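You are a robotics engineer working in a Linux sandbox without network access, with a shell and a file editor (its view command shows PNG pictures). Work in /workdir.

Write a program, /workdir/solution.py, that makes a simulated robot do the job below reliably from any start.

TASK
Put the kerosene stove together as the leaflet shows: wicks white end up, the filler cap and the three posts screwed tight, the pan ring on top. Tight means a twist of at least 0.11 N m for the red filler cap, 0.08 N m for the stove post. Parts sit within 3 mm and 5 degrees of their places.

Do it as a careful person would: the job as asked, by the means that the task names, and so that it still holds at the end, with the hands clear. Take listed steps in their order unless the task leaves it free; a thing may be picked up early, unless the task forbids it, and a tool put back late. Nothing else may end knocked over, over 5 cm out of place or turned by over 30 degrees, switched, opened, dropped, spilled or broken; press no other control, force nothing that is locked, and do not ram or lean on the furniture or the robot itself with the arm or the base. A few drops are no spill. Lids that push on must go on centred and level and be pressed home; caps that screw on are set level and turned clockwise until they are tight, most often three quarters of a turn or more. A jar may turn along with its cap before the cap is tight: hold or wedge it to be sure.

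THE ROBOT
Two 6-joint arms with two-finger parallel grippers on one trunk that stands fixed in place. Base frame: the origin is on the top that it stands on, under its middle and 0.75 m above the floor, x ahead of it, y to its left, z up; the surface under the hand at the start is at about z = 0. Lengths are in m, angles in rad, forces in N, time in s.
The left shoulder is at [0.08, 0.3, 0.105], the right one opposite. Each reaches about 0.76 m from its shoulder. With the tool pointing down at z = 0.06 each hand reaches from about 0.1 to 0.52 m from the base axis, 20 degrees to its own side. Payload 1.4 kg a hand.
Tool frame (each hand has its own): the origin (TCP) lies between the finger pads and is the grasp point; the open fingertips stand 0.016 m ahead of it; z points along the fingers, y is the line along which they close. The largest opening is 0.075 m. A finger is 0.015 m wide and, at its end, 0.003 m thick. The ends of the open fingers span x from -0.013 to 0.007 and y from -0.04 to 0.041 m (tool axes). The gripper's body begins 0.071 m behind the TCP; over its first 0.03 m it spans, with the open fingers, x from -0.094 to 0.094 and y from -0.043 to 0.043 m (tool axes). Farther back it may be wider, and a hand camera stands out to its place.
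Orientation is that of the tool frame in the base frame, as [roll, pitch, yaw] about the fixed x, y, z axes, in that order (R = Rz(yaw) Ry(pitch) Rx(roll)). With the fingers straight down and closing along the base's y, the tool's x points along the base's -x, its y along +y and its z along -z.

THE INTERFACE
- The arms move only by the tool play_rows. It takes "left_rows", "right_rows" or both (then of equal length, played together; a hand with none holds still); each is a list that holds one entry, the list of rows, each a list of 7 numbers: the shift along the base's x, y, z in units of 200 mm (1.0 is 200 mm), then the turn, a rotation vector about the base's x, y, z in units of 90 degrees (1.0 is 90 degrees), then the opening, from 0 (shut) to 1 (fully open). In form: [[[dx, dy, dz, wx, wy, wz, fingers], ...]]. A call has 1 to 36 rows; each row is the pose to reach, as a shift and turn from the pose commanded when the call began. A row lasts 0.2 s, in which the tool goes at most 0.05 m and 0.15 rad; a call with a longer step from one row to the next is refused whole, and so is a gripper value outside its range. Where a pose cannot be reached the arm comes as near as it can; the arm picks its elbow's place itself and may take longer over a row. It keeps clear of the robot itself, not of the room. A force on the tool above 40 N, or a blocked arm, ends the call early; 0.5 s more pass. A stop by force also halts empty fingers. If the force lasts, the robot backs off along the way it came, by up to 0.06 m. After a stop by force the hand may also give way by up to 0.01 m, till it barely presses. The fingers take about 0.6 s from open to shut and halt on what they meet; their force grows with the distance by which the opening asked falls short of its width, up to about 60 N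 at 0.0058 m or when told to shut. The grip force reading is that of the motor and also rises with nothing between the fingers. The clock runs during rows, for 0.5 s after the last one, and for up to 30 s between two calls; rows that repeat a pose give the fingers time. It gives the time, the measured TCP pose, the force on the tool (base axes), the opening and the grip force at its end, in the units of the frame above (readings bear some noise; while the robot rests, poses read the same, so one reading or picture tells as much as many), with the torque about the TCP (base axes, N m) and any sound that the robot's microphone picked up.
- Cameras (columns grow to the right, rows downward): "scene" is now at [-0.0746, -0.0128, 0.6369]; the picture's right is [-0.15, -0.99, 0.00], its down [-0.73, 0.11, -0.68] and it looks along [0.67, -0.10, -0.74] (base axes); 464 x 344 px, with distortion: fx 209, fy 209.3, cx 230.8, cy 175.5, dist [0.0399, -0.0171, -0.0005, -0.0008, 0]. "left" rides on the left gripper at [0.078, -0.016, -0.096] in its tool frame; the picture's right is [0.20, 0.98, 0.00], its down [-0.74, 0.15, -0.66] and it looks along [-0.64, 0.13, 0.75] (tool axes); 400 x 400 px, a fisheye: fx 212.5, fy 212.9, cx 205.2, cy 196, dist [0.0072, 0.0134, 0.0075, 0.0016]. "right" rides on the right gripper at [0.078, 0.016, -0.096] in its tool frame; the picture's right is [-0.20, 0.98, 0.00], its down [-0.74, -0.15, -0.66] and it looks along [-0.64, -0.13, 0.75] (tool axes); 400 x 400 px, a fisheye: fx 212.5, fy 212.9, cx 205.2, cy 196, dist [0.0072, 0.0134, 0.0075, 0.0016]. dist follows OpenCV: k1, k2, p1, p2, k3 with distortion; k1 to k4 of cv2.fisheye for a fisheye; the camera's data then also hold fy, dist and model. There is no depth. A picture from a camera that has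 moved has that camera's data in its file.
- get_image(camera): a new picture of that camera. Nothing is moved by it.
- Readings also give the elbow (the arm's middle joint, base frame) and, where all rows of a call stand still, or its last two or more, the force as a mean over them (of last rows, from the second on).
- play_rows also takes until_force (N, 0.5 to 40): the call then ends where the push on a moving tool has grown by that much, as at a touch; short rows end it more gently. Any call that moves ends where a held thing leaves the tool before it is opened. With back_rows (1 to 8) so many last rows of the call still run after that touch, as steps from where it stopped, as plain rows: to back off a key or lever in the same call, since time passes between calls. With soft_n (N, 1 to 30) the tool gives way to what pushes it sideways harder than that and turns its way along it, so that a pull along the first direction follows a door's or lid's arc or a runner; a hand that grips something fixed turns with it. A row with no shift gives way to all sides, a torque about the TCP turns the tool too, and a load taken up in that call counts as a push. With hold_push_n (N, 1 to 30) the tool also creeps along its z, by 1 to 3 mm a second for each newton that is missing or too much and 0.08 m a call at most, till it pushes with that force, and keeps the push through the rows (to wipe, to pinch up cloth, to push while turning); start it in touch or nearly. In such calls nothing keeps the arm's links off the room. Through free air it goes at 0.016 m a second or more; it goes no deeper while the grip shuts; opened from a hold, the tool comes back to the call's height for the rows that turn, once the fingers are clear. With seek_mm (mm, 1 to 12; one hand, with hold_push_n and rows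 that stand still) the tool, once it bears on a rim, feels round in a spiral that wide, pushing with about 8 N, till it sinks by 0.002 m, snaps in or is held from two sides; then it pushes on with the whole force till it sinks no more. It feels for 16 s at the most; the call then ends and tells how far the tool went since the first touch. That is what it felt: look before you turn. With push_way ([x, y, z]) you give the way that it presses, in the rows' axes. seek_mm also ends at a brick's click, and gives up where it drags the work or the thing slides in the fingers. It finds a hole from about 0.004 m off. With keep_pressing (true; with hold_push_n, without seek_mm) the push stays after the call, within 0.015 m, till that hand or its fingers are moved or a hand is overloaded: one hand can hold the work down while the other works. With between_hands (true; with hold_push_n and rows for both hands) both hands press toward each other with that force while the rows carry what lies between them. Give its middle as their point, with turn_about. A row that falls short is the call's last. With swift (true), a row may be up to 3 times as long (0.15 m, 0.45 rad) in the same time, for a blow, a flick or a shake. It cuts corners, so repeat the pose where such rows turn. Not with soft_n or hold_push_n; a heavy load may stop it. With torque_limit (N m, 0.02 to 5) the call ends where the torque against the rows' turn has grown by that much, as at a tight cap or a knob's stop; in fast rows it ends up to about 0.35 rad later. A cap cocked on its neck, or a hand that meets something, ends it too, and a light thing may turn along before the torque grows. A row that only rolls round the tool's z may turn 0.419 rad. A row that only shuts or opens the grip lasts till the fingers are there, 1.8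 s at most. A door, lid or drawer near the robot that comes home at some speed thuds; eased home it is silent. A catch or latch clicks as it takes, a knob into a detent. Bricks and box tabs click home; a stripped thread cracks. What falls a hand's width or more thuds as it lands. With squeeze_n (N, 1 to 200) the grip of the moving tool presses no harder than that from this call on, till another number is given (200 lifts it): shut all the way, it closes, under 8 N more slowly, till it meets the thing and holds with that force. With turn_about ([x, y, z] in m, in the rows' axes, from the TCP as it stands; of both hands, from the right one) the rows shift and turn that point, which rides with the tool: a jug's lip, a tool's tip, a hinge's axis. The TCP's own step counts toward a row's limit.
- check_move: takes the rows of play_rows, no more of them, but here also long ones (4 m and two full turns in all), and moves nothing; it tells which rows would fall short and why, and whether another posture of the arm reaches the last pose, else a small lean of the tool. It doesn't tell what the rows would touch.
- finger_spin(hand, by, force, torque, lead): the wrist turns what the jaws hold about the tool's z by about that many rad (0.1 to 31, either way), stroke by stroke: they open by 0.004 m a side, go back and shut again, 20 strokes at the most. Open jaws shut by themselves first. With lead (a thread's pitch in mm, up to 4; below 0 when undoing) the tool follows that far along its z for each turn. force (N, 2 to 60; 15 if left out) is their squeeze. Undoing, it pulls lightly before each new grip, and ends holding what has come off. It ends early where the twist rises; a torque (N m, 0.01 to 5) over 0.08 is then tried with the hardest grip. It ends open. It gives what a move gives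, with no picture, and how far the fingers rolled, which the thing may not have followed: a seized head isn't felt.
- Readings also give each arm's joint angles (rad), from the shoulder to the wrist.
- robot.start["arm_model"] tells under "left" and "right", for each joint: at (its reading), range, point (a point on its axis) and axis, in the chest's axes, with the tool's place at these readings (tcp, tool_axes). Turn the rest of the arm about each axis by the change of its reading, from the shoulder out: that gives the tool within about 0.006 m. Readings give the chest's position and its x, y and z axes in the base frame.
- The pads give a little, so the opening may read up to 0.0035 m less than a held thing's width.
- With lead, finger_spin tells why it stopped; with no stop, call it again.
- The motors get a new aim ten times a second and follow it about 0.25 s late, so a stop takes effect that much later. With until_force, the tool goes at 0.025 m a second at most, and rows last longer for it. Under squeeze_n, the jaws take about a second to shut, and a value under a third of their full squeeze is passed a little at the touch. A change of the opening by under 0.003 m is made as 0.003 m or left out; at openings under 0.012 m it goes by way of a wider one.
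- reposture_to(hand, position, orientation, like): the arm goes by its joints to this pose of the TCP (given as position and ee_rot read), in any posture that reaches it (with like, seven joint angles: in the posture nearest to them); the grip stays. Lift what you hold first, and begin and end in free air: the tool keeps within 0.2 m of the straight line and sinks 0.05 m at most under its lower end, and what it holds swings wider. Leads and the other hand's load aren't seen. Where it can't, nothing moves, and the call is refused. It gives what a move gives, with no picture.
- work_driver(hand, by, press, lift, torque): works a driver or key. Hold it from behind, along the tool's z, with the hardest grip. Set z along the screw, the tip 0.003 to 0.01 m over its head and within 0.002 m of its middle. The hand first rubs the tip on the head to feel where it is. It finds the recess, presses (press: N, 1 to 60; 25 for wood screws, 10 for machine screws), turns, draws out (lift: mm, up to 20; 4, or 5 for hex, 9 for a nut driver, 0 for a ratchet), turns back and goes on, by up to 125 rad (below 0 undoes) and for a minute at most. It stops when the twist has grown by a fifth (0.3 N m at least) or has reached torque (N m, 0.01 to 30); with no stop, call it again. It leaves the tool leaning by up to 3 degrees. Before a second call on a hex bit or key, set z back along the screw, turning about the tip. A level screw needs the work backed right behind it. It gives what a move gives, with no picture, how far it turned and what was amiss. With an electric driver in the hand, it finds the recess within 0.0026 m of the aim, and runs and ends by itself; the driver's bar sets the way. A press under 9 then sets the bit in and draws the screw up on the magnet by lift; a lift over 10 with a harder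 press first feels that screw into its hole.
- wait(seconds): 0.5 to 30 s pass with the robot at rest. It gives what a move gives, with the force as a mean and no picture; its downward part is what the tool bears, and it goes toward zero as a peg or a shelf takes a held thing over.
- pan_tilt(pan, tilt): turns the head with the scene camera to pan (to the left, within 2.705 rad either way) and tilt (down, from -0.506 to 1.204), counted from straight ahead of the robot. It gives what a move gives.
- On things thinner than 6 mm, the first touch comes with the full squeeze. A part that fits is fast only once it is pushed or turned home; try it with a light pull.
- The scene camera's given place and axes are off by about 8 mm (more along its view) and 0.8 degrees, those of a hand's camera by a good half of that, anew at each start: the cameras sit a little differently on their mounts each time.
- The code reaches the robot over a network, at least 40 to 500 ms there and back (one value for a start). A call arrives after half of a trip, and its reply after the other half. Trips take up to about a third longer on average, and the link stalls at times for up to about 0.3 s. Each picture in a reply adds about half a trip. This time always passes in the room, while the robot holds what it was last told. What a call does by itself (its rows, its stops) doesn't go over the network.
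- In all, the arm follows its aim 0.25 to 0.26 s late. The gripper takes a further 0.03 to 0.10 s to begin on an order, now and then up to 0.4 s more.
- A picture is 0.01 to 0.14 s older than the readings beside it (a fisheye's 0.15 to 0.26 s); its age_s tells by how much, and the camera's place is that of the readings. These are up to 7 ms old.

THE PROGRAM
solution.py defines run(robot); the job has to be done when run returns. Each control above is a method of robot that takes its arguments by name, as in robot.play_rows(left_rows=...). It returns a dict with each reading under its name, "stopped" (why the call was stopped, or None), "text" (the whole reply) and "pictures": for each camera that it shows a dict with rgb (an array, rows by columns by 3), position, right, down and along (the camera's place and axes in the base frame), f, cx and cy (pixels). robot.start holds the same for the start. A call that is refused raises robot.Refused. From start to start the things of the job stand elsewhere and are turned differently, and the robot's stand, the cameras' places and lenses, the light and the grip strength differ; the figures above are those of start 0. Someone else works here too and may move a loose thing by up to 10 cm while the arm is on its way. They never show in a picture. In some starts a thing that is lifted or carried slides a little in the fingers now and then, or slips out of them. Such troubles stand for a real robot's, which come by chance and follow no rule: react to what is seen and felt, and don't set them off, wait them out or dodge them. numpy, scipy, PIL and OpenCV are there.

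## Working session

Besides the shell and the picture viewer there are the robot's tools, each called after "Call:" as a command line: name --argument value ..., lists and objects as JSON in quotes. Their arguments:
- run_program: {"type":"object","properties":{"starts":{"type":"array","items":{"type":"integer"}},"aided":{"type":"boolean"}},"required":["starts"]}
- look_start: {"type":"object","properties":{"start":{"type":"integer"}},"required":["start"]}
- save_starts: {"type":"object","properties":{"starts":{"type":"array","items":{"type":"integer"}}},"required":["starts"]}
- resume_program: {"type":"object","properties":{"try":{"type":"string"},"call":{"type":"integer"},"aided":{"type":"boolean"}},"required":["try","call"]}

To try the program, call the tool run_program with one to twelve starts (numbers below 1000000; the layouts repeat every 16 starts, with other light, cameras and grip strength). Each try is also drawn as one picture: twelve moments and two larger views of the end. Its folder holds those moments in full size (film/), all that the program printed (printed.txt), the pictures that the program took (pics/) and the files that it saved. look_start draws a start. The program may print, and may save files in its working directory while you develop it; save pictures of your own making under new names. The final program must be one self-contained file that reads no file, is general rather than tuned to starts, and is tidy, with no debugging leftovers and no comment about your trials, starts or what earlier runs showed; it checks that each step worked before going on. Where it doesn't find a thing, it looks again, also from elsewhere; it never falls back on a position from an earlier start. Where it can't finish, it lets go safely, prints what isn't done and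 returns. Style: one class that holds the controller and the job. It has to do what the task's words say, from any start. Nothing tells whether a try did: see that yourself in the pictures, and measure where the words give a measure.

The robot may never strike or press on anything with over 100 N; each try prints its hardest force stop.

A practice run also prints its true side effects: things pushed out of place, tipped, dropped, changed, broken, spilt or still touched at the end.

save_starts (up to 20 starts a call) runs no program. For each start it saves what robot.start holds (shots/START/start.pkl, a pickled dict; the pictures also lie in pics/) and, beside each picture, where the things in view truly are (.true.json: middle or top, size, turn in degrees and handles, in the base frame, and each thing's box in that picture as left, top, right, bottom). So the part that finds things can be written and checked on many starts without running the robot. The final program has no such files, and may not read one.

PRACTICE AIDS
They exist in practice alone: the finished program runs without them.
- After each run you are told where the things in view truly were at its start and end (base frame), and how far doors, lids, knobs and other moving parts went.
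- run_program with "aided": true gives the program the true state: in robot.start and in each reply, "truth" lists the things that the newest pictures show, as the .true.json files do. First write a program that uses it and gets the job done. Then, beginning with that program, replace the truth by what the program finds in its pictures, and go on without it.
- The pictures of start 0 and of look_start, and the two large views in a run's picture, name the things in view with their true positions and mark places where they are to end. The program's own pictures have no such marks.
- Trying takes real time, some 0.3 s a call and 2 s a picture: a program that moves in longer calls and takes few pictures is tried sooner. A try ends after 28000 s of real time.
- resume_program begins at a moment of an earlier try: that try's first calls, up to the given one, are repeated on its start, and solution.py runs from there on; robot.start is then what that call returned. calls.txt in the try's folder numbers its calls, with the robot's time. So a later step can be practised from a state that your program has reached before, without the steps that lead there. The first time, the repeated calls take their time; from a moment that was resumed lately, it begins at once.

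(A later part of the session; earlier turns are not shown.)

```bash
cd /workdir && wc -l src/*.py && cat src/g_move.py
```

```text
  167 src/a_geom.py
   85 src/b_shapes.py
  194 src/c_fit.py
  152 src/d_arm.py
  177 src/e_find.py
   53 src/f_parts.py
  204 src/g_move.py
  171 src/h_look.py
  196 src/i_hand.py
  126 src/j_job.py
 1525 total


class StoveBuilder:
    """Drives both arms and does the job. Steps raise RuntimeError when they can't go on."""

    def __init__(self, robot):
        self.robot = robot
        self.reply = robot.start
        self.arms = [make_arm(robot.start, hand) for hand in ("left", "right")]
        self.chance = np.random.default_rng(0)
        self.tank = None
        self.loose = []
        self.fitted = []

    # Moving the arms

    def other(self, arm):
        return self.arms[arm is self.arms[0]]

    def read(self, reply):
        """Takes over a reply's readings; the joint angles are sharpened by the tool's pose."""
        self.reply = reply
        for arm in self.arms:
            rough = np.array(reply[arm.hand + "_joint angles"])[arm.used]
            arm.q = joints_for(arm, read_pose(reply, arm.hand), rough, as_read=True)[0]
            arm.gap = reply[arm.hand + "_finger_gap"]

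    def grips(self, arm, body):
        """Whether the fingers stand as far apart as the part is wide."""
        return 0.55 * HOLDS[body.kind].width < arm.gap < HOLDS[body.kind].width + 0.005

    def play(self, arm, aims, **options):
        """Sets the fingers, then sends joint aims as rows and takes over the readings; tells whether all rows ran."""
        aims = np.clip(aims, arm.limits[0] + 0.012, arm.limits[1] - 0.012)
        aims, arm.ordered = np.vstack([arm.aim] * (1 + (arm.opening != arm.ordered)) + [aims]), arm.opening
        splits = (effort(arm, aims) / (5.6 if options.get("swift") else 1.9)).astype(int)
        aims = np.vstack([np.linspace(a, b, n + 2)[1:] for a, b, n in zip(aims, aims[1:], splits)])
        for i in range(0, len(aims), 36):
            batch = aims[i:i + 36]
            moves = move_between(chain(arm, arm.aim)[0], chain(arm, batch)[0]) / np.repeat([0.2, np.pi / 2], 3)
            rows = np.c_[moves, np.full(len(moves), arm.opening / FULL_GAP)]
            reply = self.robot.play_rows(**{arm.hand + "_rows": [rows.tolist()]}, **options)
            self.read(reply)
            arm.aim = arm.q if reply["stopped"] else batch[-1]
            if arm.held and arm.ordered == 0 and not self.grips(arm, arm.held):
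                lost, arm.held = arm.held, None
                raise RuntimeError(f"the {HOLDS[lost.kind].name} slipped out of the {arm.hand} hand")
            if any("out of reach" in key for key in reply):
                arm.aim, arm.adrift, arm.caution = arm.q, True, min(arm.caution + 0.008, 0.016)
                self.regain(arm)
                return False
            if reply["stopped"]:
                arm.adrift = False
                return False
        return True

    def regain(self, arm):
        """After a row has fallen short, makes the pose as read the commanded one again, if the robot allows it here."""
        try:
            reply = self.robot.reposture_to(hand=arm.hand, position=self.reply[arm.hand + "_position"],
                                            orientation=self.reply[arm.hand + "_ee_rot"],
                                            like=self.reply[arm.hand + "_joint angles"])
        except self.robot.Refused:
            return
        arm.aim, arm.adrift = arm.q, False
        self.read(reply)

    def follow(self, arm, path, pace, free=True, **options):
        """Moves along a dense path of joint angles, easing in and out and leading each joint by its friction."""
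        reached = np.r_[0, np.cumsum(effort(arm, path) + 1e-9)]
        rows = np.arange(int(reached[-1] / pace + 4.6)) + 0.5
        done = np.r_[0, np.cumsum(np.minimum(1, np.minimum(rows / 3, rows[::-1] / 4)))]
        path = np.stack([np.interp(done / done[-1] * reached[-1], reached, angle) for angle in path.T], 1)
        speed = np.diff(path, axis=0)
        way = np.tanh(speed / (0.1 * np.abs(speed).max(1, keepdims=True) + 1e-9))
        aims = np.vstack([path[1:] + FRICTION * way, [path[-1] + FRICTION * way[-1]] * 2, path[-1]]) + arm.droop
        if not self.play(arm, np.vstack([(arm.aim + aims[0]) / 2, aims]), **options):
            return False
        slid = free & (np.abs(way[-2:].mean(0)) > 0.9) & (np.abs(path[-1] - path[0]) > 0.04)
        arm.droop += 0.4 * slid * np.clip(path[-1] - arm.q, -0.04, 0.04)
        return True

    def trace(self, arm, poses, pace, **options):
        """Moves the tool through a dense row of poses."""
        path, margin = joints_for(arm, poses, arm.q)
        if margin[1:].min() < -0.03:
            raise RuntimeError(f"the {arm.hand} hand can't reach its goal")
        return self.follow(arm, path, pace, **options)

    def glide(self, arm, goal, pace=0.5, **options):
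        """Moves the tool in a straight line."""
        now = tool_pose(arm)
        return self.trace(arm, moved(now, np.outer(np.linspace(0, 1, 12), move_between(now, goal))), pace, **options)

    def lift(self, arm, height):
        """Raises the tool straight up, as nearly as the joints allow."""
        self.follow(arm, joints_for(arm, raised(tool_pose(arm), np.linspace(0, height, 8)), arm.q)[0], 0.6)

    def settle(self, arm, goal, point, tolerance, levers=(0.01, 0.003)):
        """Brings a point of the tool over its goal by short kicks that break single joints loose."""
        weight = np.r_[1, 1, 0.15, levers[0], levers]
        choices = np.array(list(np.ndindex((2,) * 6)))[1:]
        for kicks in range(10):
            now, pivots, axes = true_chain(arm, arm.q)
            miss = weight * move_between(now @ make_pose(point), goal @ make_pose(point))
            if np.linalg.norm(miss) < tolerance * (1 + 0.08 * kicks):
                return
            slopes = weight[:, None] * jacobian(placed(now, point), pivots, axes) * choices[:, None]
            back = slopes.transpose(0, 2, 1)
            steps = np.linalg.solve(back @ slopes + 0.015 ** 2 * AXES, back @ miss[:, None])[..., 0]
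            left = miss - (slopes @ steps[..., None])[..., 0]
            risk = (left ** 2).sum(1) + ((slopes * (KICK_SCATTER + 0.3 * np.abs(steps[:, None]))) ** 2).sum((1, 2))
            step = np.clip(steps[risk.argmin()], -0.03, 0.03) * choices[risk.argmin()]
            way, before = np.sign(step), arm.q
            side = ((way > 0) * 1, np.arange(6))
            kick = way * (FRICTION + arm.stiction[side]) + step + np.clip(step, -0.008, 0.008)
            if not self.play(arm, before + arm.droop + np.array([kick, step])):
                return
            short = np.clip(way * (step - (arm.q - before)), -0.005, 0.005)
            stuck = (way != 0) & (way * (arm.q - before) < 0.0007)
            arm.stiction[side] = np.clip(arm.stiction[side] + 0.7 * short + 0.002 * stuck, 0, STICTION + 0.015)

    def set_fingers(self, arm, opening, **options):
        arm.opening = min(opening, FULL_GAP)
        self.play(arm, arm.aim[None], **options)

    # Keeping clear

    def world(self):
        return [self.tank] + self.fitted + self.loose

    def balls(self, arm, gap):
        """Balls that stand for the hand and for what it holds, in the tool frame."""
        local = hand_balls(arm, gap)
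        if arm.held:
            local = np.vstack([local, np.pad(placed(arm.grip, skin(arm.held.kind)), ((0, 0), (0, 1)))])
        return local

    def room(self, arm, q, local, ignore=None):
        """For a stack of joint angles, the distance from the arm to the nearest thing."""
        middles, radii = arm_balls(arm, q, local)
        points = middles.reshape(-1, 3)
        gaps = np.minimum(distance_to([body for body in self.world() if body is not ignore], points),
                          points[:, 2] - BOARD_LEVEL + 0.02 * (ignore is not None))
        return np.minimum((gaps.reshape(middles.shape[:-1]) - radii).min(-1), self_room(arm, q) + 0.002 - arm.caution)

    def elbow_room(self, arm, q, local, other_q):
        """The same, counting the other arm at its given joint angles too."""
        other = self.other(arm)
        middles, radii = arm_balls(arm, q, local, 0.07 + arm.caution)
        far_middles, far_radii = arm_balls(other, other_q, self.balls(other, other.gap)[::2], 0.07 + arm.caution)
        gaps = (cdist(middles.reshape(-1, 3), far_middles) - far_radii).min(1) - 0.02
        return np.minimum((gaps.reshape(middles.shape[:-1]) - radii).min(-1), self.room(arm, q, local))

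    def travel(self, arm, goal):
        """Goes to a tool pose along a curve that is bent until it keeps clear of everything."""
        end, margin = joints_for(arm, goal)
        if margin < 0:
            raise RuntimeError(f"the {arm.hand} hand can't reach its goal")
        local, other_q = self.balls(arm, max(arm.gap, arm.opening)), self.other(arm).q
        t = np.linspace(0, 1, 25)[:, None]
        line = arm.q + t * (end - arm.q)
        swell = np.c_[3 * t * (1 - t) ** 2, 3 * t ** 2 * (1 - t)]
        ends = self.elbow_room(arm, line[[0, -1]], local, other_q)
        rise = 0.04 * min(1, np.abs(end - arm.q).max())
        wanted = np.minimum(0.028, np.minimum(ends[0] + 2 * rise * t[:, 0], ends[1] + 2 * rise * (1 - t[:, 0])))
        bulges, width = np.zeros((1, 2, 6)), np.array([0.5, 0.5, 0.6, 0.5, 0.2, 0.2])
        for attempt in range(100):
            paths = line + swell @ bulges
            lack = np.maximum(wanted - self.elbow_room(arm, paths, local, other_q), 0)
            beyond = np.maximum(0.02 - leeway(arm, paths[:, 2:-2]), 0).sum(1)
            best = (1e4 * (lack ** 2).sum(1) + 100 * beyond + 0.2 * (bulges ** 2).sum((1, 2))).argmin()
            if lack[best].max() < 0.004 + 0.0004 * min(attempt, 30) and beyond[best] == 0:
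                break
            steps = self.chance.normal(size=(30, 2, 6)) * width
            bulges = bulges[best] + steps * np.linspace(0, 1, 30)[:, None, None] if attempt % 25 < 24 else 2 * steps
        else:
            raise RuntimeError(f"the {arm.hand} hand finds no clear way")
        if not self.follow(arm, paths[best], 1.5):
            raise RuntimeError(f"the {arm.hand} hand was stopped on its way")
        if arm.adrift:
            self.regain(arm)

    def bearing(self, arm, place):
        """The heading from an arm's base to a place."""
        way = place - arm.pivots[0]
        return np.arctan2(way[..., 1], way[..., 0])

    def posture(self, arm, heading, reach, height, pitch, swing=0.0, roll=0.0):
        """A tool pose given round the arm's base; the last three angles are in degrees, mirrored for the right arm."""
        place = arm.pivots[0] * [1, 1, 0] + polar(reach, heading, height)
        return pointing(place, heading + arm.side * swing * DEG, pitch * DEG) @ yawed(arm.side * roll * DEG)

    def park(self, arm):
        """Takes a hand out of the way, to where its camera still sees the stove."""
        goal = self.posture(arm, 0.0, 0.26, 0.25, 30, -25)
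        if np.abs(move_between(tool_pose(arm), goal)).max() > 0.05:
            self.travel(arm, goal)

    def make_way(self, arm, pose, clearance=0.04):
        """Parks the other arm if it is near a pose that this one is about to take."""
        q, local = joints_for(arm, pose)[0], self.balls(arm, FULL_GAP)
        if self.elbow_room(arm, q, local, self.other(arm).q) < min(self.room(arm, q, local), clearance):
            self.park(self.other(arm))
```

```bash
cd /workdir && cat src/b_shapes.py && cat dev/trav.py && cat dev/g40.py
```

```text
# The parts. Each frame has its origin under the middle of the part and its z along the part's axis.

def drum(z0, z1, r0, r1=None, bore=(0, 0), at=(0, 0), edges="bts", solid=True):
    """An upright cone or tube; edges names those that show: bottom, top, sides, inner top (i), inner bottom (j)."""
    return Data(x=at[0], y=at[1], z0=z0, z1=z1, r0=r0, r1=r1 or r0, bore0=bore[0], bore1=bore[1], edges=edges,
                solid=solid)


def shape(drums, lines=()):
    """A part's model, made of drums and of further straight edges."""
    solids = [[d.x, d.y, d.z0, d.z1, min(d.r0, d.r1), max(d.bore0, d.bore1) or -1] for d in drums if d.solid]
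    return Data(drums=drums, lines=lines, solids=np.array(solids).T,
                height=max(d.z1 for d in drums), radius=max(d.r0 for d in drums))


def fin_lines(angle):
    """The edges of one of the pan ring's fins."""
    corners = [(0.045, 0.022), (0.104, 0.022), (0.104, 0.003)]
    side = polar(0.002, angle + np.pi / 2)
    return [(polar(a[0], angle, a[1]) + s * side, polar(b[0], angle, b[1]) + s * side)
            for a, b in zip(corners, corners[1:]) for s in (-1, 1)]


WICK_HOLES = polar(0.0365, np.arange(6) * 60 * DEG, 0.100)
STUDS = polar(0.090, np.arange(3) * 120 * DEG, 0.0636)
NECK = polar(0.097, np.pi, 0.072)
LEVER = polar(np.linspace(0.073, 0.112, 5), -60 * DEG, 0.077)
FINS = np.array([60, 180, 300]) * DEG
HEXAGON = polar(0.00866, np.arange(7) * 60 * DEG)
SHAPES = {
    "tank": shape([drum(0, 0.056, 0.1183, edges="ts"), drum(0.056, 0.061, 0.085, edges=""),
                   drum(0.061, 0.097, 0.043, edges=""), drum(0.097, 0.100, 0.068, edges="t"),
                   drum(0.100, 0.107, 0.058, 0.056, bore=(0.0504, 0.0527), edges="btij"),
                   drum(0.100, 0.109, 0.0245, 0.0215, edges="bt"),
                   drum(0.060, 0.072, 0.0116, bore=(0.0086, 0.0086), at=NECK, edges="tis")]
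                  + [drum(0.099, 0.100, 0.0056, at=p, edges="t", solid=False) for p in WICK_HOLES]
                  + [drum(0.060, 0.0636, 0.010, at=p, edges="t") for p in STUDS]
                  + [drum(0.0636, 0.0765, 0.003, at=p, edges="ts") for p in STUDS]
                  + [drum(0.070, 0.084, 0.006, at=p, edges="") for p in LEVER]),
    "cap": shape([drum(0, 0.016, 0.015, 0.0147)]),
    "wick": shape([drum(0, 0.052, 0.0047, edges="bs"), drum(0.052, 0.060, 0.0042, edges="ts")]),
    "narrow": shape([drum(0, 0.0845, 0.0265, bore=(0.0253, 0.0253), edges="si"),
                     drum(0, 0.0845, 0.0274, edges="bt", solid=False)]),
    "wide": shape([drum(0, 0.0846, 0.048, bore=(0.047, 0.047), edges="si"),
                   drum(0, 0.0846, 0.0489, edges="bt", solid=False)]),
    "shield": shape([drum(0, 0.094, 0.0618, bore=(0.0592, 0.0592), edges="btsi")]),
    "spreader": shape([drum(0, 0.008, 0.024, edges=""), drum(0.008, 0.010, 0.0308, edges="t"),
                       drum(0.013, 0.025, 0.0068)]),
    "post": shape([drum(0, 0.138, 0.0075, edges=""), drum(0.138, 0.152, 0.0035, edges="s")],
                  [(corner, corner + 0.138 * UP) for corner in HEXAGON[:6]]
                  + [(a + z * UP, b + z * UP) for a, b in zip(HEXAGON, HEXAGON[1:]) for z in (0, 0.138)]),
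    "ring": shape([drum(0, 0.003, 0.1043, bore=(0.0747, 0.0747), edges="t"),
                   drum(0, 0.003, 0.0747, edges="t", solid=False)]
                  + [drum(0, 0.003, 0.0042, at=p, edges="t", solid=False) for p in STUDS],
                  [line for angle in FINS for line in fin_lines(angle)]),
    "rack": shape([drum(0, 0.049, 0.022, edges="")]),
}


def make_body(kind, pose, halo=0.0):
    """A thing in its place; it hides what is behind it, and behind a halo round it."""
    return Data(kind=kind, shape=SHAPES[kind], pose=pose, halo=halo, turned=0.0)


def distance_to(bodies, points):
    """How far each point is from the nearest of the bodies; only distances under some 6 cm are exact."""
    least = np.full(len(points), 1.0)
    for body in bodies:
        local = within(body.pose, points)
        near = (np.hypot(*local[:, :2].T) < body.shape.radius + 0.08) & (local[:, 2] < body.shape.height + 0.08)
        x, y, z0, z1, outer, bore = body.shape.solids[:, :, None]
        r, z = np.hypot(local[near, 0] - x, local[near, 1] - y), local[near, 2]
        a, b = np.maximum(r - outer, bore - r), np.maximum(z - z1, z0 - z)
        gap = np.hypot(np.maximum(a, 0), np.maximum(b, 0)) + np.minimum(np.maximum(a, b), 0)
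        least[near] = np.minimum(least[near], gap.min(0))
    return least


def skin(kind):
    """Points on a part's surface."""
    return np.vstack([polar(d.r0, np.linspace(0, 2 * np.pi, int(4 + d.r0 * 300), endpoint=False), z)
                      for d in SHAPES[kind].drums if d.solid
                      for z in np.linspace(d.z0, d.z1, int(2 + (d.z1 - d.z0) / 0.04))])
exec(open('/workdir/dev/w.py').read()); import copy
def problems(pat='*'):
    for f in sorted(glob.glob(f'/workdir/tmp/trav_{pat}.pkl')):
        for p in pickle.load(open(f,'rb')):
            b=StoveBuilder.__new__(StoveBuilder); b.__dict__.update(p['state']); arm=b.arms[p['hand']=='right']
            for x in b.world(): x.shape=SHAPES[x.kind]
            yield p,b,arm
def dense(path,n=10):
    t=np.linspace(0,len(path)-1,n*(len(path)-1)+1); return np.stack([np.interp(t,np.arange(len(path)),a) for a in path.T],1)
def judge(b,arm,path):
    """least room in mm along the path beyond what its ends have (things only), tool path length, top height"""
    q=dense(path); local=b.balls(arm,max(arm.gap,arm.opening)); mid,rad=arm_balls(arm,q,local)
    W=[]
    for x in b.world():
        s=x.shape.solids.copy(); s[5]=-1; W.append(Data(pose=x.pose,shape=Data(solids=s,radius=x.shape.radius,height=x.shape.height)))
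    room=(distance_to(W,mid.reshape(-1,3)).reshape(mid.shape[:-1])-rad).min(-1)*1000
    P=spot(tool_pose(arm,q)); s=np.r_[0,np.cumsum(np.linalg.norm(np.diff(P,axis=0),axis=1))]
    return room.min(),min(room[0],room[-1]),s[-1],P[:,2].max()
exec(open('/workdir/dev/trav.py').read())
R=[]
for p,b,arm in problems():
    if 'path' in p: R.append((*judge(b,arm,p['path']),p['run'][9:],p['call'],arm.hand,arm.held.kind if arm.held else '',mm(p['miss'])[:3] if 'miss' in p else None,arm.droop.copy()))
print(len(R),'room pct',np.percentile([r[0] for r in R],[0,1,5,25,50]).round(),'length pct',np.percentile([r[2] for r in R],[50,90,99,100]).round(2))
for r in sorted(R,key=lambda r:r[0])[:14]: print('room %.0f ends %.0f len %.2f top %.2f'%r[:4],*r[4:9])
print()
for r in sorted(R,key=lambda r:-r[2])[:10]: print('room %.0f ends %.0f len %.2f top %.2f'%r[:4],*r[4:9])
ok=[r for r in R if r[4]!='101' and r[8] is not None]; M=np.array([r[8] for r in ok]); print('miss lateral',np.percentile(np.hypot(*M[:,:2].T),[50,99,100]),'z',np.percentile(M[:,2],[0,1,50,99,100]))
D=np.array([r[9] for r in ok]); print('droop',D.min(0),D.max(0))
```

```bash
cd /workdir && cat src/i_hand.py
```

```text
    # Handling parts

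    def ease(self, arm, poses, grip, heights, gap, ignore):
        """How well the hand can come along a part's axis to a grip, for each of the part's poses."""
        q, margin = joints_for(arm, poses[:, None] @ raised(grip, np.array(heights)))
        room = np.full(margin.shape, -1.0)
        room[margin > 0] = self.room(arm, q[margin > 0], hand_balls(arm, gap), ignore)
        room, margin, roll = room.min(-1), margin.min(-1), np.abs(q[..., 5]).max(-1)
        return (np.minimum(room / 0.015, 1) + 2 * np.minimum(room / 0.004 - 1, 0) - 0.1 * roll ** 2
                + np.minimum(margin, 0.3) + 4 * np.minimum(margin - 0.2, 0) + 20 * np.minimum(margin - 0.08, 0))

    def plan(self, arm, body, site):
        """The best way for an arm to take a part and to put it at its site: the grip, and how both are turned."""
        hold = HOLDS[body.kind]
        turns = yawed(np.arange(0, 2 * np.pi - 0.01, SYMMETRY.get(body.kind, 10 * DEG)))
        if hold.wall and body.pose[2, 2] < 0.5:
            turns = np.vstack([turns, turns @ make_pose(body.shape.height * UP, turn([np.pi, 0, 0]))])
        sites = site @ (turns if body.kind == "ring" else yawed(np.arange(36) * 10 * DEG))
        if body.kind == "ring":
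            spots = [(polar(0.058, FINS[0], hold.height), FINS[0] + flip) for flip in (0, np.pi)]
        else:
            spots = [([0, side * hold.wall, hold.height], 0.0) for side in ((-1, 1) if hold.wall else (0,))]
        options, seats, own_side = [], self.tank.pose @ sites, min(2 * arm.side * spot(body.pose)[1], 0.2)
        for pitch in hold.pitches:
            for place, heading in spots:
                grip = pointing(place, heading, pitch) @ make_pose(-PINCH)
                taking = self.ease(arm, body.pose @ turns, grip, (0, 0.04), hold.opening, body)
                putting = self.ease(arm, seats, grip, (hold.rest, hold.entry + 0.01, hold.over), hold.release, body)
                sweeps = np.zeros(len(sites))
                if hold.thread:
                    turning = self.ease(arm, seats, grip, (hold.seat, hold.rest), hold.release, body)
                    wide, short = [np.min([np.roll(turning, k) for k in range(-n, n + 1)], 0) for n in (6, 3)]
                    putting = np.minimum(putting, np.maximum(wide, short - 0.8))
                    sweeps = np.where(wide > short - 0.8, 120, 60) * DEG
                best = putting.argmax()
                score = min(taking.max(), putting[best]) + 0.2 * (taking.max() + putting[best]) + own_side
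                options.append(Data(score=score, blocked=taking.max() < -5, arm=arm, body=body, grip=grip,
                                    turn=turns[taking.argmax()], site=sites[best], sweep=sweeps[best],
                                    on_thread=False, screwed=False, tries=0))
        return max(options, key=lambda option: option.score)

    def pick(self, plan):
        """Grips a loose part."""
        arm, body, hold = plan.arm, plan.body, HOLDS[plan.body.kind]
        body.pose = body.pose @ plan.turn
        arm.opening = hold.opening
        self.make_way(arm, body.pose @ plan.grip)
        self.travel(arm, body.pose @ raised(plan.grip, 0.04))
        view = self.look(arm)
        upright = spread(0.0018, 0.001, rise=0.0005, yaw=0.03 * (body.kind in SYMMETRY))
        track(body, [view], self.world(), upright if body.pose[2, 2] > np.cos(4 * DEG) else spread(0.003, 0.02))
        if certainty(body, [view], self.world()) < CERTAIN:
            self.forget(body)
            raise RuntimeError(f"the {hold.name} isn't where it was")
        body.origin, goal = body.pose, body.pose @ plan.grip
        self.glide(arm, body.pose @ raised(plan.grip, 0.002), 0.5)
        self.settle(arm, goal, PINCH, 0.0018)
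        self.set_fingers(arm, 0.0, squeeze_n=hold.squeeze)
        self.forget(body)
        if not self.grips(arm, body):
            raise RuntimeError(f"the {arm.hand} hand missed the {hold.name}")
        slip = move_between(inverse(plan.grip), inverse(tool_pose(arm)) @ body.pose)
        arm.held, arm.grip = body, moved(inverse(plan.grip), slip * [1, 0, 1, 0, 1, 0])

    def lift_clear(self, arm):
        """Raises the held part off the board, out of the rack or off the stove."""
        foot = within(self.tank.pose, spot(tool_pose(arm) @ arm.grip))
        on_stove = np.hypot(*foot[:2]) < 0.12
        level = HOLDS[arm.held.kind].over if on_stove else spot(arm.held.origin)[2] - BOARD_LEVEL + 0.045
        self.lift(arm, max(level - foot[2], 0.005))

    def goal(self, arm, site, level):
        """The tool's pose that brings the held part's foot to a level over its site."""
        return self.tank.pose @ raised(site, level) @ inverse(arm.grip)

    def dip(self, arm, q, depth):
        """The joint angles that lower the part by the shoulder alone, which keeps it in line best."""
        pose, pivots, axes = true_chain(arm, q)
        return q - AXES[1] * depth / jacobian(spot(pose @ arm.grip), pivots, axes)[2, 1]

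    def lower(self, arm, level):
        """Dips the held part's foot to a level above the board."""
        height = within(self.tank.pose, spot(tool_pose(arm) @ arm.grip))[2]
        self.follow(arm, np.array([arm.q, self.dip(arm, arm.q, height - level)]), 0.15, free=False)

    def line_up(self, arm, site, backdrops):
        """Brings the held part to where a dip takes it into its guide."""
        hold = HOLDS[arm.held.kind]
        for _ in range(4):
            self.find_held(arm, *backdrops)
            height = within(self.tank.pose, spot(arm.held.pose))[2] - hold.entry
            entering = joints_for(arm, self.goal(arm, site, hold.entry), arm.q)[0]
            goal = tool_pose(arm, self.dip(arm, entering, -np.clip(height, hold.hover - 0.006, hold.hover)))
            miss = np.linalg.norm(move_between(arm.held.pose, goal @ arm.grip) * [1, 1, 0.5, 0.05, 0.05, 0.02])
            if miss > 0.006:
                self.glide(arm, goal, 0.3)
            self.settle(arm, goal, spot(arm.grip), hold.play, hold.levers)
            if miss < 0.002 + hold.play:
                return

    def put(self, plan):
        """Brings the held part to its site and lowers it onto its guide."""
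        arm, body, site, hold = plan.arm, plan.body, plan.site, HOLDS[plan.body.kind]
        stops = joints_for(arm, np.array([self.goal(arm, site, level) for level in (hold.entry, hold.over)]))[0]
        self.watch(self.other(arm), plan, stops)
        behind = self.see_stove(self.other(arm))
        self.follow_stove([behind])
        self.travel(arm, self.goal(arm, site, hold.over))
        body.pose = tool_pose(arm) @ arm.grip
        before = self.see_stove(arm)
        if not (before.sure or self.see_stove(self.other(arm)).sure):
            raise RuntimeError("the stove isn't where it was")
        if hold.over > hold.entry + 0.04:
            before.pose = eye_pose(arm)
            track(body, [before], self.world(), self.grip_spread(arm))
            arm.grip = inverse(tool_pose(arm)) @ body.pose
        body.turned, depth = 0.0, hold.entry - hold.rest
        for _ in range(4):
            aside = moved(site, np.r_[polar(0.0004 * min(plan.tries, 4), 2.4 * plan.tries), 0, 0, 0])
            plan.tries += 1
            self.glide(arm, self.goal(arm, aside, hold.entry + hold.hover), 0.5)
            self.line_up(arm, aside, (before, behind))
            self.lower(arm, hold.entry - 0.006)
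            self.glide(arm, self.goal(arm, aside, hold.rest - 0.003), 0.3, free=False)
            self.find_held(arm, before, behind)
            miss = move_between(raised(site, hold.entry), inverse(self.tank.pose) @ body.pose)
            if -miss[2] > max(0.4 * depth, depth - 0.008) and np.hypot(*miss[:2]) < 0.007:
                return
        raise RuntimeError(f"the {hold.name} won't go on")

    def let_go(self, arm, opening):
        """Opens the fingers and raises them off the part."""
        arm.held = None
        self.set_fingers(arm, opening)
        self.lift(arm, 0.04)
        arm.bias = np.eye(4)

    def set_down(self, arm):
        """Puts the held part back where it was taken from."""
        body, arm.bias = arm.held, np.eye(4)
        goal = body.origin @ inverse(arm.grip)
        self.make_way(arm, goal)
        self.travel(arm, raised(goal, 0.04))
        self.glide(arm, raised(goal, 0.01), 0.4)
        self.settle(arm, raised(goal, 0.01), spot(arm.grip), 0.001, (0.03, 0.003))
        self.lower(arm, spot(body.origin)[2] - BOARD_LEVEL - 0.002)
        body.pose = body.origin
        self.loose.append(body)
        self.let_go(arm, HOLDS[body.kind].opening)

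    def swing(self, plan, end, pace, **options):
        """Swings the hand round a screwed part's axis, to an angle from its sweep's middle; tells how far it went."""
        def angle():
            return yaw_of(inverse(self.tank.pose @ plan.site) @ tool_pose(plan.arm) @ plan.arm.grip)

        hold, start = HOLDS[plan.body.kind], angle()
        level = np.interp(plan.body.turned, [0, hold.thread], [hold.rest, hold.seat])
        goals = self.goal(plan.arm, plan.site @ yawed(np.linspace(start, end, 16)), level)
        self.trace(plan.arm, goals, pace, free=False, **options)
        return start - angle()

    def stroke(self, plan, sweep, pace, **options):
        """Turns a part clockwise, with a new grip unless it has just been set on; tells how far the hand went."""
        arm, body, hold = plan.arm, plan.body, HOLDS[plan.body.kind]
        if body.turned:
            arm.opening = hold.release
            self.swing(plan, sweep / 2, 3.2, swift=True)
        arm.opening = 0.0
        angle = self.swing(plan, -sweep / 2, pace, **options)
        body.turned += max(angle, 0.05)
        if not self.grips(arm, body):
            raise RuntimeError(f"the {arm.hand} hand has lost its grip on the {hold.name}")
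        return angle

    def screw(self, plan):
        """Runs a part down its thread with a light grip, and turns it on with a firm one until the twist rises.

        Joint friction can mimic that rise, above all as a stroke sets out. So two short strokes without a limit follow,
        in which the firm grip slides round the tight part.
        """
        body, hold = plan.body, HOLDS[plan.body.kind]
        self.park(self.other(plan.arm))
        plan.arm.held = None
        self.loose.append(body)
        while body.turned + plan.sweep < hold.thread - 10 * DEG:
            self.stroke(plan, plan.sweep, 2.4, swift=True, squeeze_n=15)
        while body.turned < hold.thread + hold.slippage:
            sweep = plan.sweep if body.turned < hold.thread else 60 * DEG
            angle = self.stroke(plan, sweep, 1.2, squeeze_n=30, torque_limit=TIGHT)
            if "torque" in str(self.reply["stopped"]):
                self.stroke(plan, hold.slippage / 6, 1.2, squeeze_n=30)
                if angle > 10 * DEG:
                    break
        self.stroke(plan, hold.slippage / 6, 1.2, squeeze_n=30)
        plan.screwed = True
```

```bash
cd /workdir && cat src/j_job.py && cat src/h_look.py
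```

```text
    # The job

    def forget(self, body):
        self.loose = [other for other in self.loose if other is not body]

    def lacks(self, kind):
        """Whether a part of this kind is unaccounted for."""
        bodies = self.world() + [arm.held for arm in self.arms if arm.held]
        return sum(body.kind == kind for body in bodies) < sum(step[0] == kind for step in STEPS)

    def near(self, place, site, distance):
        return np.hypot(*within(self.tank.pose @ site, place)[:2]) < distance

    def check_seat(self, plan):
        """Looks for a part at its site. It counts as fitted if it sits right, and as loose if it is there otherwise."""
        body, hold = plan.body, HOLDS[plan.body.kind]
        self.forget(body)
        seat = body.pose = self.tank.pose @ raised(plan.site, hold.seat)
        views = [self.see_stove(arm, body) for arm in self.arms]
        track(body, views, self.world(), spread(0.0012, 0.012, rise=0.003, yaw=0.2 * (body.kind == "post")))
        miss = move_between(seat, body.pose)
        if certainty(body, views, self.world()) < CERTAIN:
            print(f"the {hold.name} isn't at its site")
            return False
        lean = np.hypot(*miss[3:5])
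        high = miss[2] > 0.003 or miss[2] + lean * body.shape.radius > 0.005
        if high or lean > 4 * DEG or np.hypot(*miss[:2]) > 0.007 or (hold.thread and not plan.screwed):
            print(f"the {hold.name} isn't home")
            body.turned *= not plan.screwed
            self.loose.append(body)
            return False
        body.pose = moved(seat, miss * ([0, 0, 0, 0, 0, 1] if hold.thread else [1, 1, 1, 0, 0, 0]))
        self.fitted.append(body)
        self.follow_stove(views)
        return True

    def choose(self, kind, site, last_seen, attempt):
        """The best plan for the next part of a kind; one that is at the site already comes first."""
        found = self.look_for(kind, last_seen, attempt) if self.lacks(kind) else []
        bodies = [body for body in self.loose if body.kind == kind]
        if not bodies:
            raise RuntimeError(f"no {HOLDS[kind].name} is to be found")
        there = [body for body in bodies if self.near(spot(body.pose), site, 0.015)]
        plans = [self.plan(arm, body, site) for arm in self.arms for body in there or found or bodies]
        plan = max(plans, key=lambda plan: plan.score)
        if plan.blocked:
            self.forget(plan.body)
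            raise RuntimeError(f"no hand can get at the {HOLDS[kind].name}")
        if there and HOLDS[kind].thread:
            level = within(self.tank.pose, spot(plan.body.pose))[2]
            plan.on_thread, plan.turn, plan.body.pose = True, np.eye(4), self.tank.pose @ raised(plan.site, level)
        return plan

    def back_off(self, plan):
        """Gets clear after a mishap and makes sure of where the stove is."""
        arm = plan.arm
        if arm.held:
            self.lift_clear(arm)
        elif arm.opening == 0 or spot(tool_pose(arm))[2] < 0.2:
            self.let_go(arm, max(arm.opening, HOLDS[plan.body.kind].release))
        arm.bias = np.eye(4)
        self.find_stove()

    def mount(self, kind, site):
        """Fetches a part of a kind and fits it at its site, with a few tries."""
        hold, plan, last_seen = HOLDS[kind], None, spot(self.tank.pose)
        stands_well = SHAPES[kind].radius > SHAPES[kind].height / 4
        for attempt in range(7):
            try:
                if plan:
                    last_seen = spot(tool_pose(plan.arm))
                    self.back_off(plan)
                    if attempt in (2, 4) and plan.arm.held and stands_well:
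                        self.set_down(plan.arm)
                    if self.lacks(kind) and self.near(last_seen, site, 0.09):
                        self.watch(plan.arm, plan, self.other(plan.arm).q[None])
                        if self.check_seat(plan):
                            return
                if not (plan and plan.arm.held):
                    plan = self.choose(kind, site, last_seen, attempt)
                    self.pick(plan)
                    if not plan.on_thread:
                        self.lift_clear(plan.arm)
                if not plan.on_thread:
                    self.put(plan)
                if hold.thread:
                    self.screw(plan)
                self.let_go(plan.arm, hold.release)
                if self.check_seat(plan):
                    return
            except (RuntimeError, self.robot.Refused) as trouble:
                print(trouble)
        raise RuntimeError(f"the {hold.name} can't be fitted")

    def withdraw(self, arm):
        """Leaves a hand empty and clear of the stove."""
        for attempt in range(3):
            try:
                if attempt:
                    self.lift(arm, 0.02)
                if arm.held:
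                    self.set_down(arm)
                elif arm.opening == 0:
                    self.let_go(arm, arm.gap + 0.012)
                return self.park(arm)
            except (RuntimeError, self.robot.Refused) as trouble:
                print(trouble)

    def build(self):
        """Does the leaflet's steps in their order, and says which are left if one of them fails."""
        try:
            self.survey(self.learn_arms())
            for kind, place in STEPS:
                self.mount(kind, make_pose(place * [1, 1, 0]))
        except (RuntimeError, self.robot.Refused) as trouble:
            left = ", ".join(HOLDS[kind].name for kind, _ in STEPS[len(self.fitted):])
            print(f"Stopped: {trouble}. Not fitted: {left}.")
        else:
            print("The stove is assembled.")
        for arm in self.arms if self.tank else ():
            self.withdraw(arm)


def run(robot):
    StoveBuilder(robot).build()

    # Looking

    def look(self, arm):
        """A picture from a hand's camera, with both hands masked."""
        view = make_view(self.robot.get_image(camera=arm.hand)["pictures"][arm.hand])
        view.pose, view.arm, view.q = eye_pose(arm), arm, arm.q
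        for each in self.arms:
            for corners in hand_pieces(each):
                cover(view, corners)
        return view

    def learn_arms(self):
        """Finds the tank, then measures each arm's errors from pictures of it; returns those pictures."""
        self.tank = find_tank(make_view(self.robot.start["pictures"]["scene"]))
        for arm in self.arms:
            now = tool_pose(arm)
            self.glide(arm, pointing(spot(now) + 0.1 * UP, self.bearing(arm, spot(now)), 25 * DEG), 0.7)
        if self.tank is None:
            raise RuntimeError("the tank isn't in sight")
        views = []
        for arm in self.arms:
            arm.opening = FULL_GAP
            for aside, *posture in LOOKOUTS:
                heading = self.bearing(arm, spot(self.tank.pose)) + arm.side * aside * DEG
                self.travel(arm, self.posture(arm, heading, *posture))
                view = self.look(arm)
                views.append(view)
                if register(view, [self.tank], [], (4 if arm.sightings else 9) * DEG):
                    arm.sightings.append((arm.q, view.pose, view.doubt))
                    calibrate(arm)
            if len(arm.sightings) < 4:
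                raise RuntimeError(f"the {arm.hand} camera doesn't make out the tank")
        for view in views:
            view.pose = eye_pose(view.arm, view.q)
        return views

    def add_loose(self, bodies):
        """Notes parts that were found, and under each wick its piece of the rack."""
        self.loose += bodies
        self.loose += [make_body("rack", raised(body.pose, -RACK_LEVEL)) for body in bodies if body.kind == "wick"]

    def survey(self, views):
        """Finds all parts in the pictures, the large ones first."""
        for kind in ("ring", "shield", "wide", "narrow", "spreader", "post", "cap", "wick"):
            self.add_loose(find_parts(kind, sum(step[0] == kind for step in STEPS), views, self.world()))

    def look_round(self, place):
        """Yields more and more pictures of the board, first from where a place is seen best."""
        posts = [(arm, self.posture(arm, arm.side * aside * DEG, *rest))
                 for arm in self.arms for aside, *rest in SEARCH_POSTS]
        posts.sort(key=lambda post: np.linalg.norm((placed(post[1], np.array([-0.06, 0, 0.1])) - place)[:2]))
        views = []
        for arm, pose in posts[:14]:
            if not arm.held and self.room(arm, joints_for(arm, pose)[0], hand_balls(arm, FULL_GAP)) > 0.02:
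                arm.opening = FULL_GAP
                self.make_way(arm, pose)
                self.travel(arm, pose)
                views.append(self.look(arm))
                yield views

    def look_for(self, kind, place, attempt):
        """Searches the board for a missing part, from more sides at each attempt; lists what it found."""
        for views in self.look_round(place):
            if len(views) in (2, 4, 7, 10) and len(views) >= min(2 * attempt, 7):
                found = find_parts(kind, 1, views, self.world())
                if not found and len(views) >= 7 and SHAPES[kind].radius > 0.04:
                    found = find_fallen(kind, views, self.world(), place)
                if found:
                    self.add_loose(found)
                    return found
        return []

    def watch(self, arm, plan, other_q):
        """Brings a free hand's camera to where it sees a part's site from the side, across the other camera's view."""
        focus = placed(self.tank.pose, spot(plan.site) + HOLDS[plan.body.kind].entry * UP)
        choices = grid((AXES[0], 60, 15), (AXES[1], 0.045, 0.03), (AXES[2], 0.06, 0.03), (AXES[3], 15, 10))
        turns, backs, ups, pitches = choices[:, :4].T
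        headings = self.bearing(arm, focus) + turns * DEG
        poses = pointing(focus + polar(-0.12 - backs, headings, 0.08 + ups), headings, (35 + pitches) * DEG)
        poses = np.concatenate([tool_pose(arm)[None], poses])
        q, margin = joints_for(arm, poses)
        eyes = eye_pose(arm, q)
        sight = focus - spot(eyes)
        other_sight = focus - spot(eye_pose(self.other(arm), other_q[0]))
        crossing = np.abs(np.cross(unit(sight * [1, 1, 0]), unit(other_sight * [1, 1, 0]))[:, 2])
        x, y, z = (sight[:, None] @ poses[:, :3, :3])[:, 0].T
        askew = np.maximum(np.abs(np.arctan2([-x, y], z).T / DEG - [16, 0]) - [9, 25], 0).sum(1)
        score = (crossing - 6 * np.linalg.norm(sight, axis=1) + np.minimum(0.5 * unit(-sight)[:, 2], 0.3)
                 - 0.1 * askew - 10 * np.maximum(0.15 - margin, 0))
        score[0] += 0.3
        best = np.argsort(-score)[:150]
        room = np.min([self.elbow_room(arm, q[best], self.balls(arm, FULL_GAP), each) for each in other_q], 0)
        score = score[best] - 100 * np.maximum(0.02 - room, 0)
        round_focus = focus + polar(0.012, np.arange(8) * np.pi / 4, 0.003)
        score -= [2 * hidden(round_focus, eye, self.world()).mean() for eye in spot(eyes[best])]
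        if best[score.argmax()] > 0:
            arm.opening = FULL_GAP
            self.make_way(arm, poses[best[score.argmax()]], 0.025)
            self.travel(arm, poses[best[score.argmax()]])

    def see_stove(self, arm, part=None, span=1.5 * DEG):
        """A hand's picture, its camera's pose corrected by the stove's outline, of which a part may hide some."""
        view = self.look(arm)
        marks, screens = [self.tank], [body for body in [part] + [each.held for each in self.arms] if body]
        for body in self.fitted:
            vague = body.kind == "wick" or body.kind == "post" and distance_to([body], spot(view.pose)[None]) < 0.06
            (screens if vague else marks).append(body)
        screens = [make_body(body.kind, body.pose, halo=0.003) for body in screens]
        view.sure = register(view, marks, self.loose + screens, span)
        if not view.sure:
            view.pose, view.doubt = eye_pose(arm), spread(0.003, 0.004)
        return view

    def shift_stove(self, pose):
        """Takes the tank, with all that is fitted to it, to stand at a new place and yaw."""
        change = yawed(yaw_of(pose), np.r_[spot(pose)[:2], BOARD_LEVEL]) @ inverse(self.tank.pose)
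        for body in [self.tank] + self.fitted:
            body.pose = change @ body.pose

    def follow_stove(self, views):
        """Takes up the stove's creep, as far as corrected pictures show it."""
        poses = [eye_pose(view.arm, view.q) @ inverse(view.pose) @ self.tank.pose for view in views if view.sure]
        creep = sum((move_between(self.tank.pose, pose) for pose in poses), np.zeros(6)) / (len(poses) + 0.5)
        self.shift_stove(moved(self.tank.pose, creep))

    def find_stove(self):
        """Makes sure of the stove's place from both parked hands, if need be with the scene camera's help."""
        for arm in self.arms:
            self.park(arm)
        views = [self.see_stove(arm) for arm in self.arms]
        if not any(view.sure for view in views):
            scene = make_view(self.robot.get_image(camera="scene")["pictures"]["scene"])
            tank = find_tank(scene, yaw_of(self.tank.pose), 45 * DEG)
            if tank is None:
                raise RuntimeError("the tank isn't in sight")
            self.shift_stove(tank.pose)
            views = [self.see_stove(arm, span=4 * DEG) for arm in self.arms]
        self.follow_stove(views)

    def grip_spread(self, arm):
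        """The covariance of a held part's pose: it slides and swings along the pads more easily than across them."""
        tool, wobble = tool_pose(arm), 0.006 + 0.2 * HOLDS[arm.held.kind].wall
        axes, lever = tool[:3, :3].T, spot(arm.held.pose) - placed(tool, PINCH)
        shifts = np.pad(axes, ((0, 0), (0, 3))) * [[0.0018], [0.0012], [0.0018]]
        swings = np.c_[np.cross(axes, lever), axes] * [[wobble], [0.02], [wobble]]
        return shifts.T @ shifts + swings.T @ swings

    def find_held(self, arm, before, behind):
        """Measures the hand and its part beside the stove, with both hands' cameras.

        The part's edges are those that its own hand's camera had before too, and that the other didn't have behind it.
        """
        body = arm.held
        body.pose = tool_pose(arm) @ arm.grip
        own, side = self.see_stove(arm), self.see_stove(self.other(arm))
        if not (own.sure or side.sure):
            raise RuntimeError("the stove isn't where it was")
        arm.bias = own.pose @ inverse(eye_pose(arm)) @ arm.bias
        own.grain = own.grain * (0.35 + 0.65 * shared_edges(own, before))
        side.grain = side.grain * (1 - 0.8 * shared_edges(side, behind))
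        body.pose = tool_pose(arm) @ arm.grip
        carry = AXES.copy()
        carry[:3, 3:] = np.cross(spot(own.pose) - spot(body.pose), np.eye(3)).T
        hand_spread = 2 * carry @ own.doubt @ carry.T
        track(body, [own, side], self.world(), self.grip_spread(arm))
        arm.grip = inverse(tool_pose(arm)) @ body.pose
        if side.sure:
            track(body, [side], self.world(), hand_spread)
            arm.bias = body.pose @ inverse(tool_pose(arm) @ arm.grip) @ arm.bias
        return own, side
```

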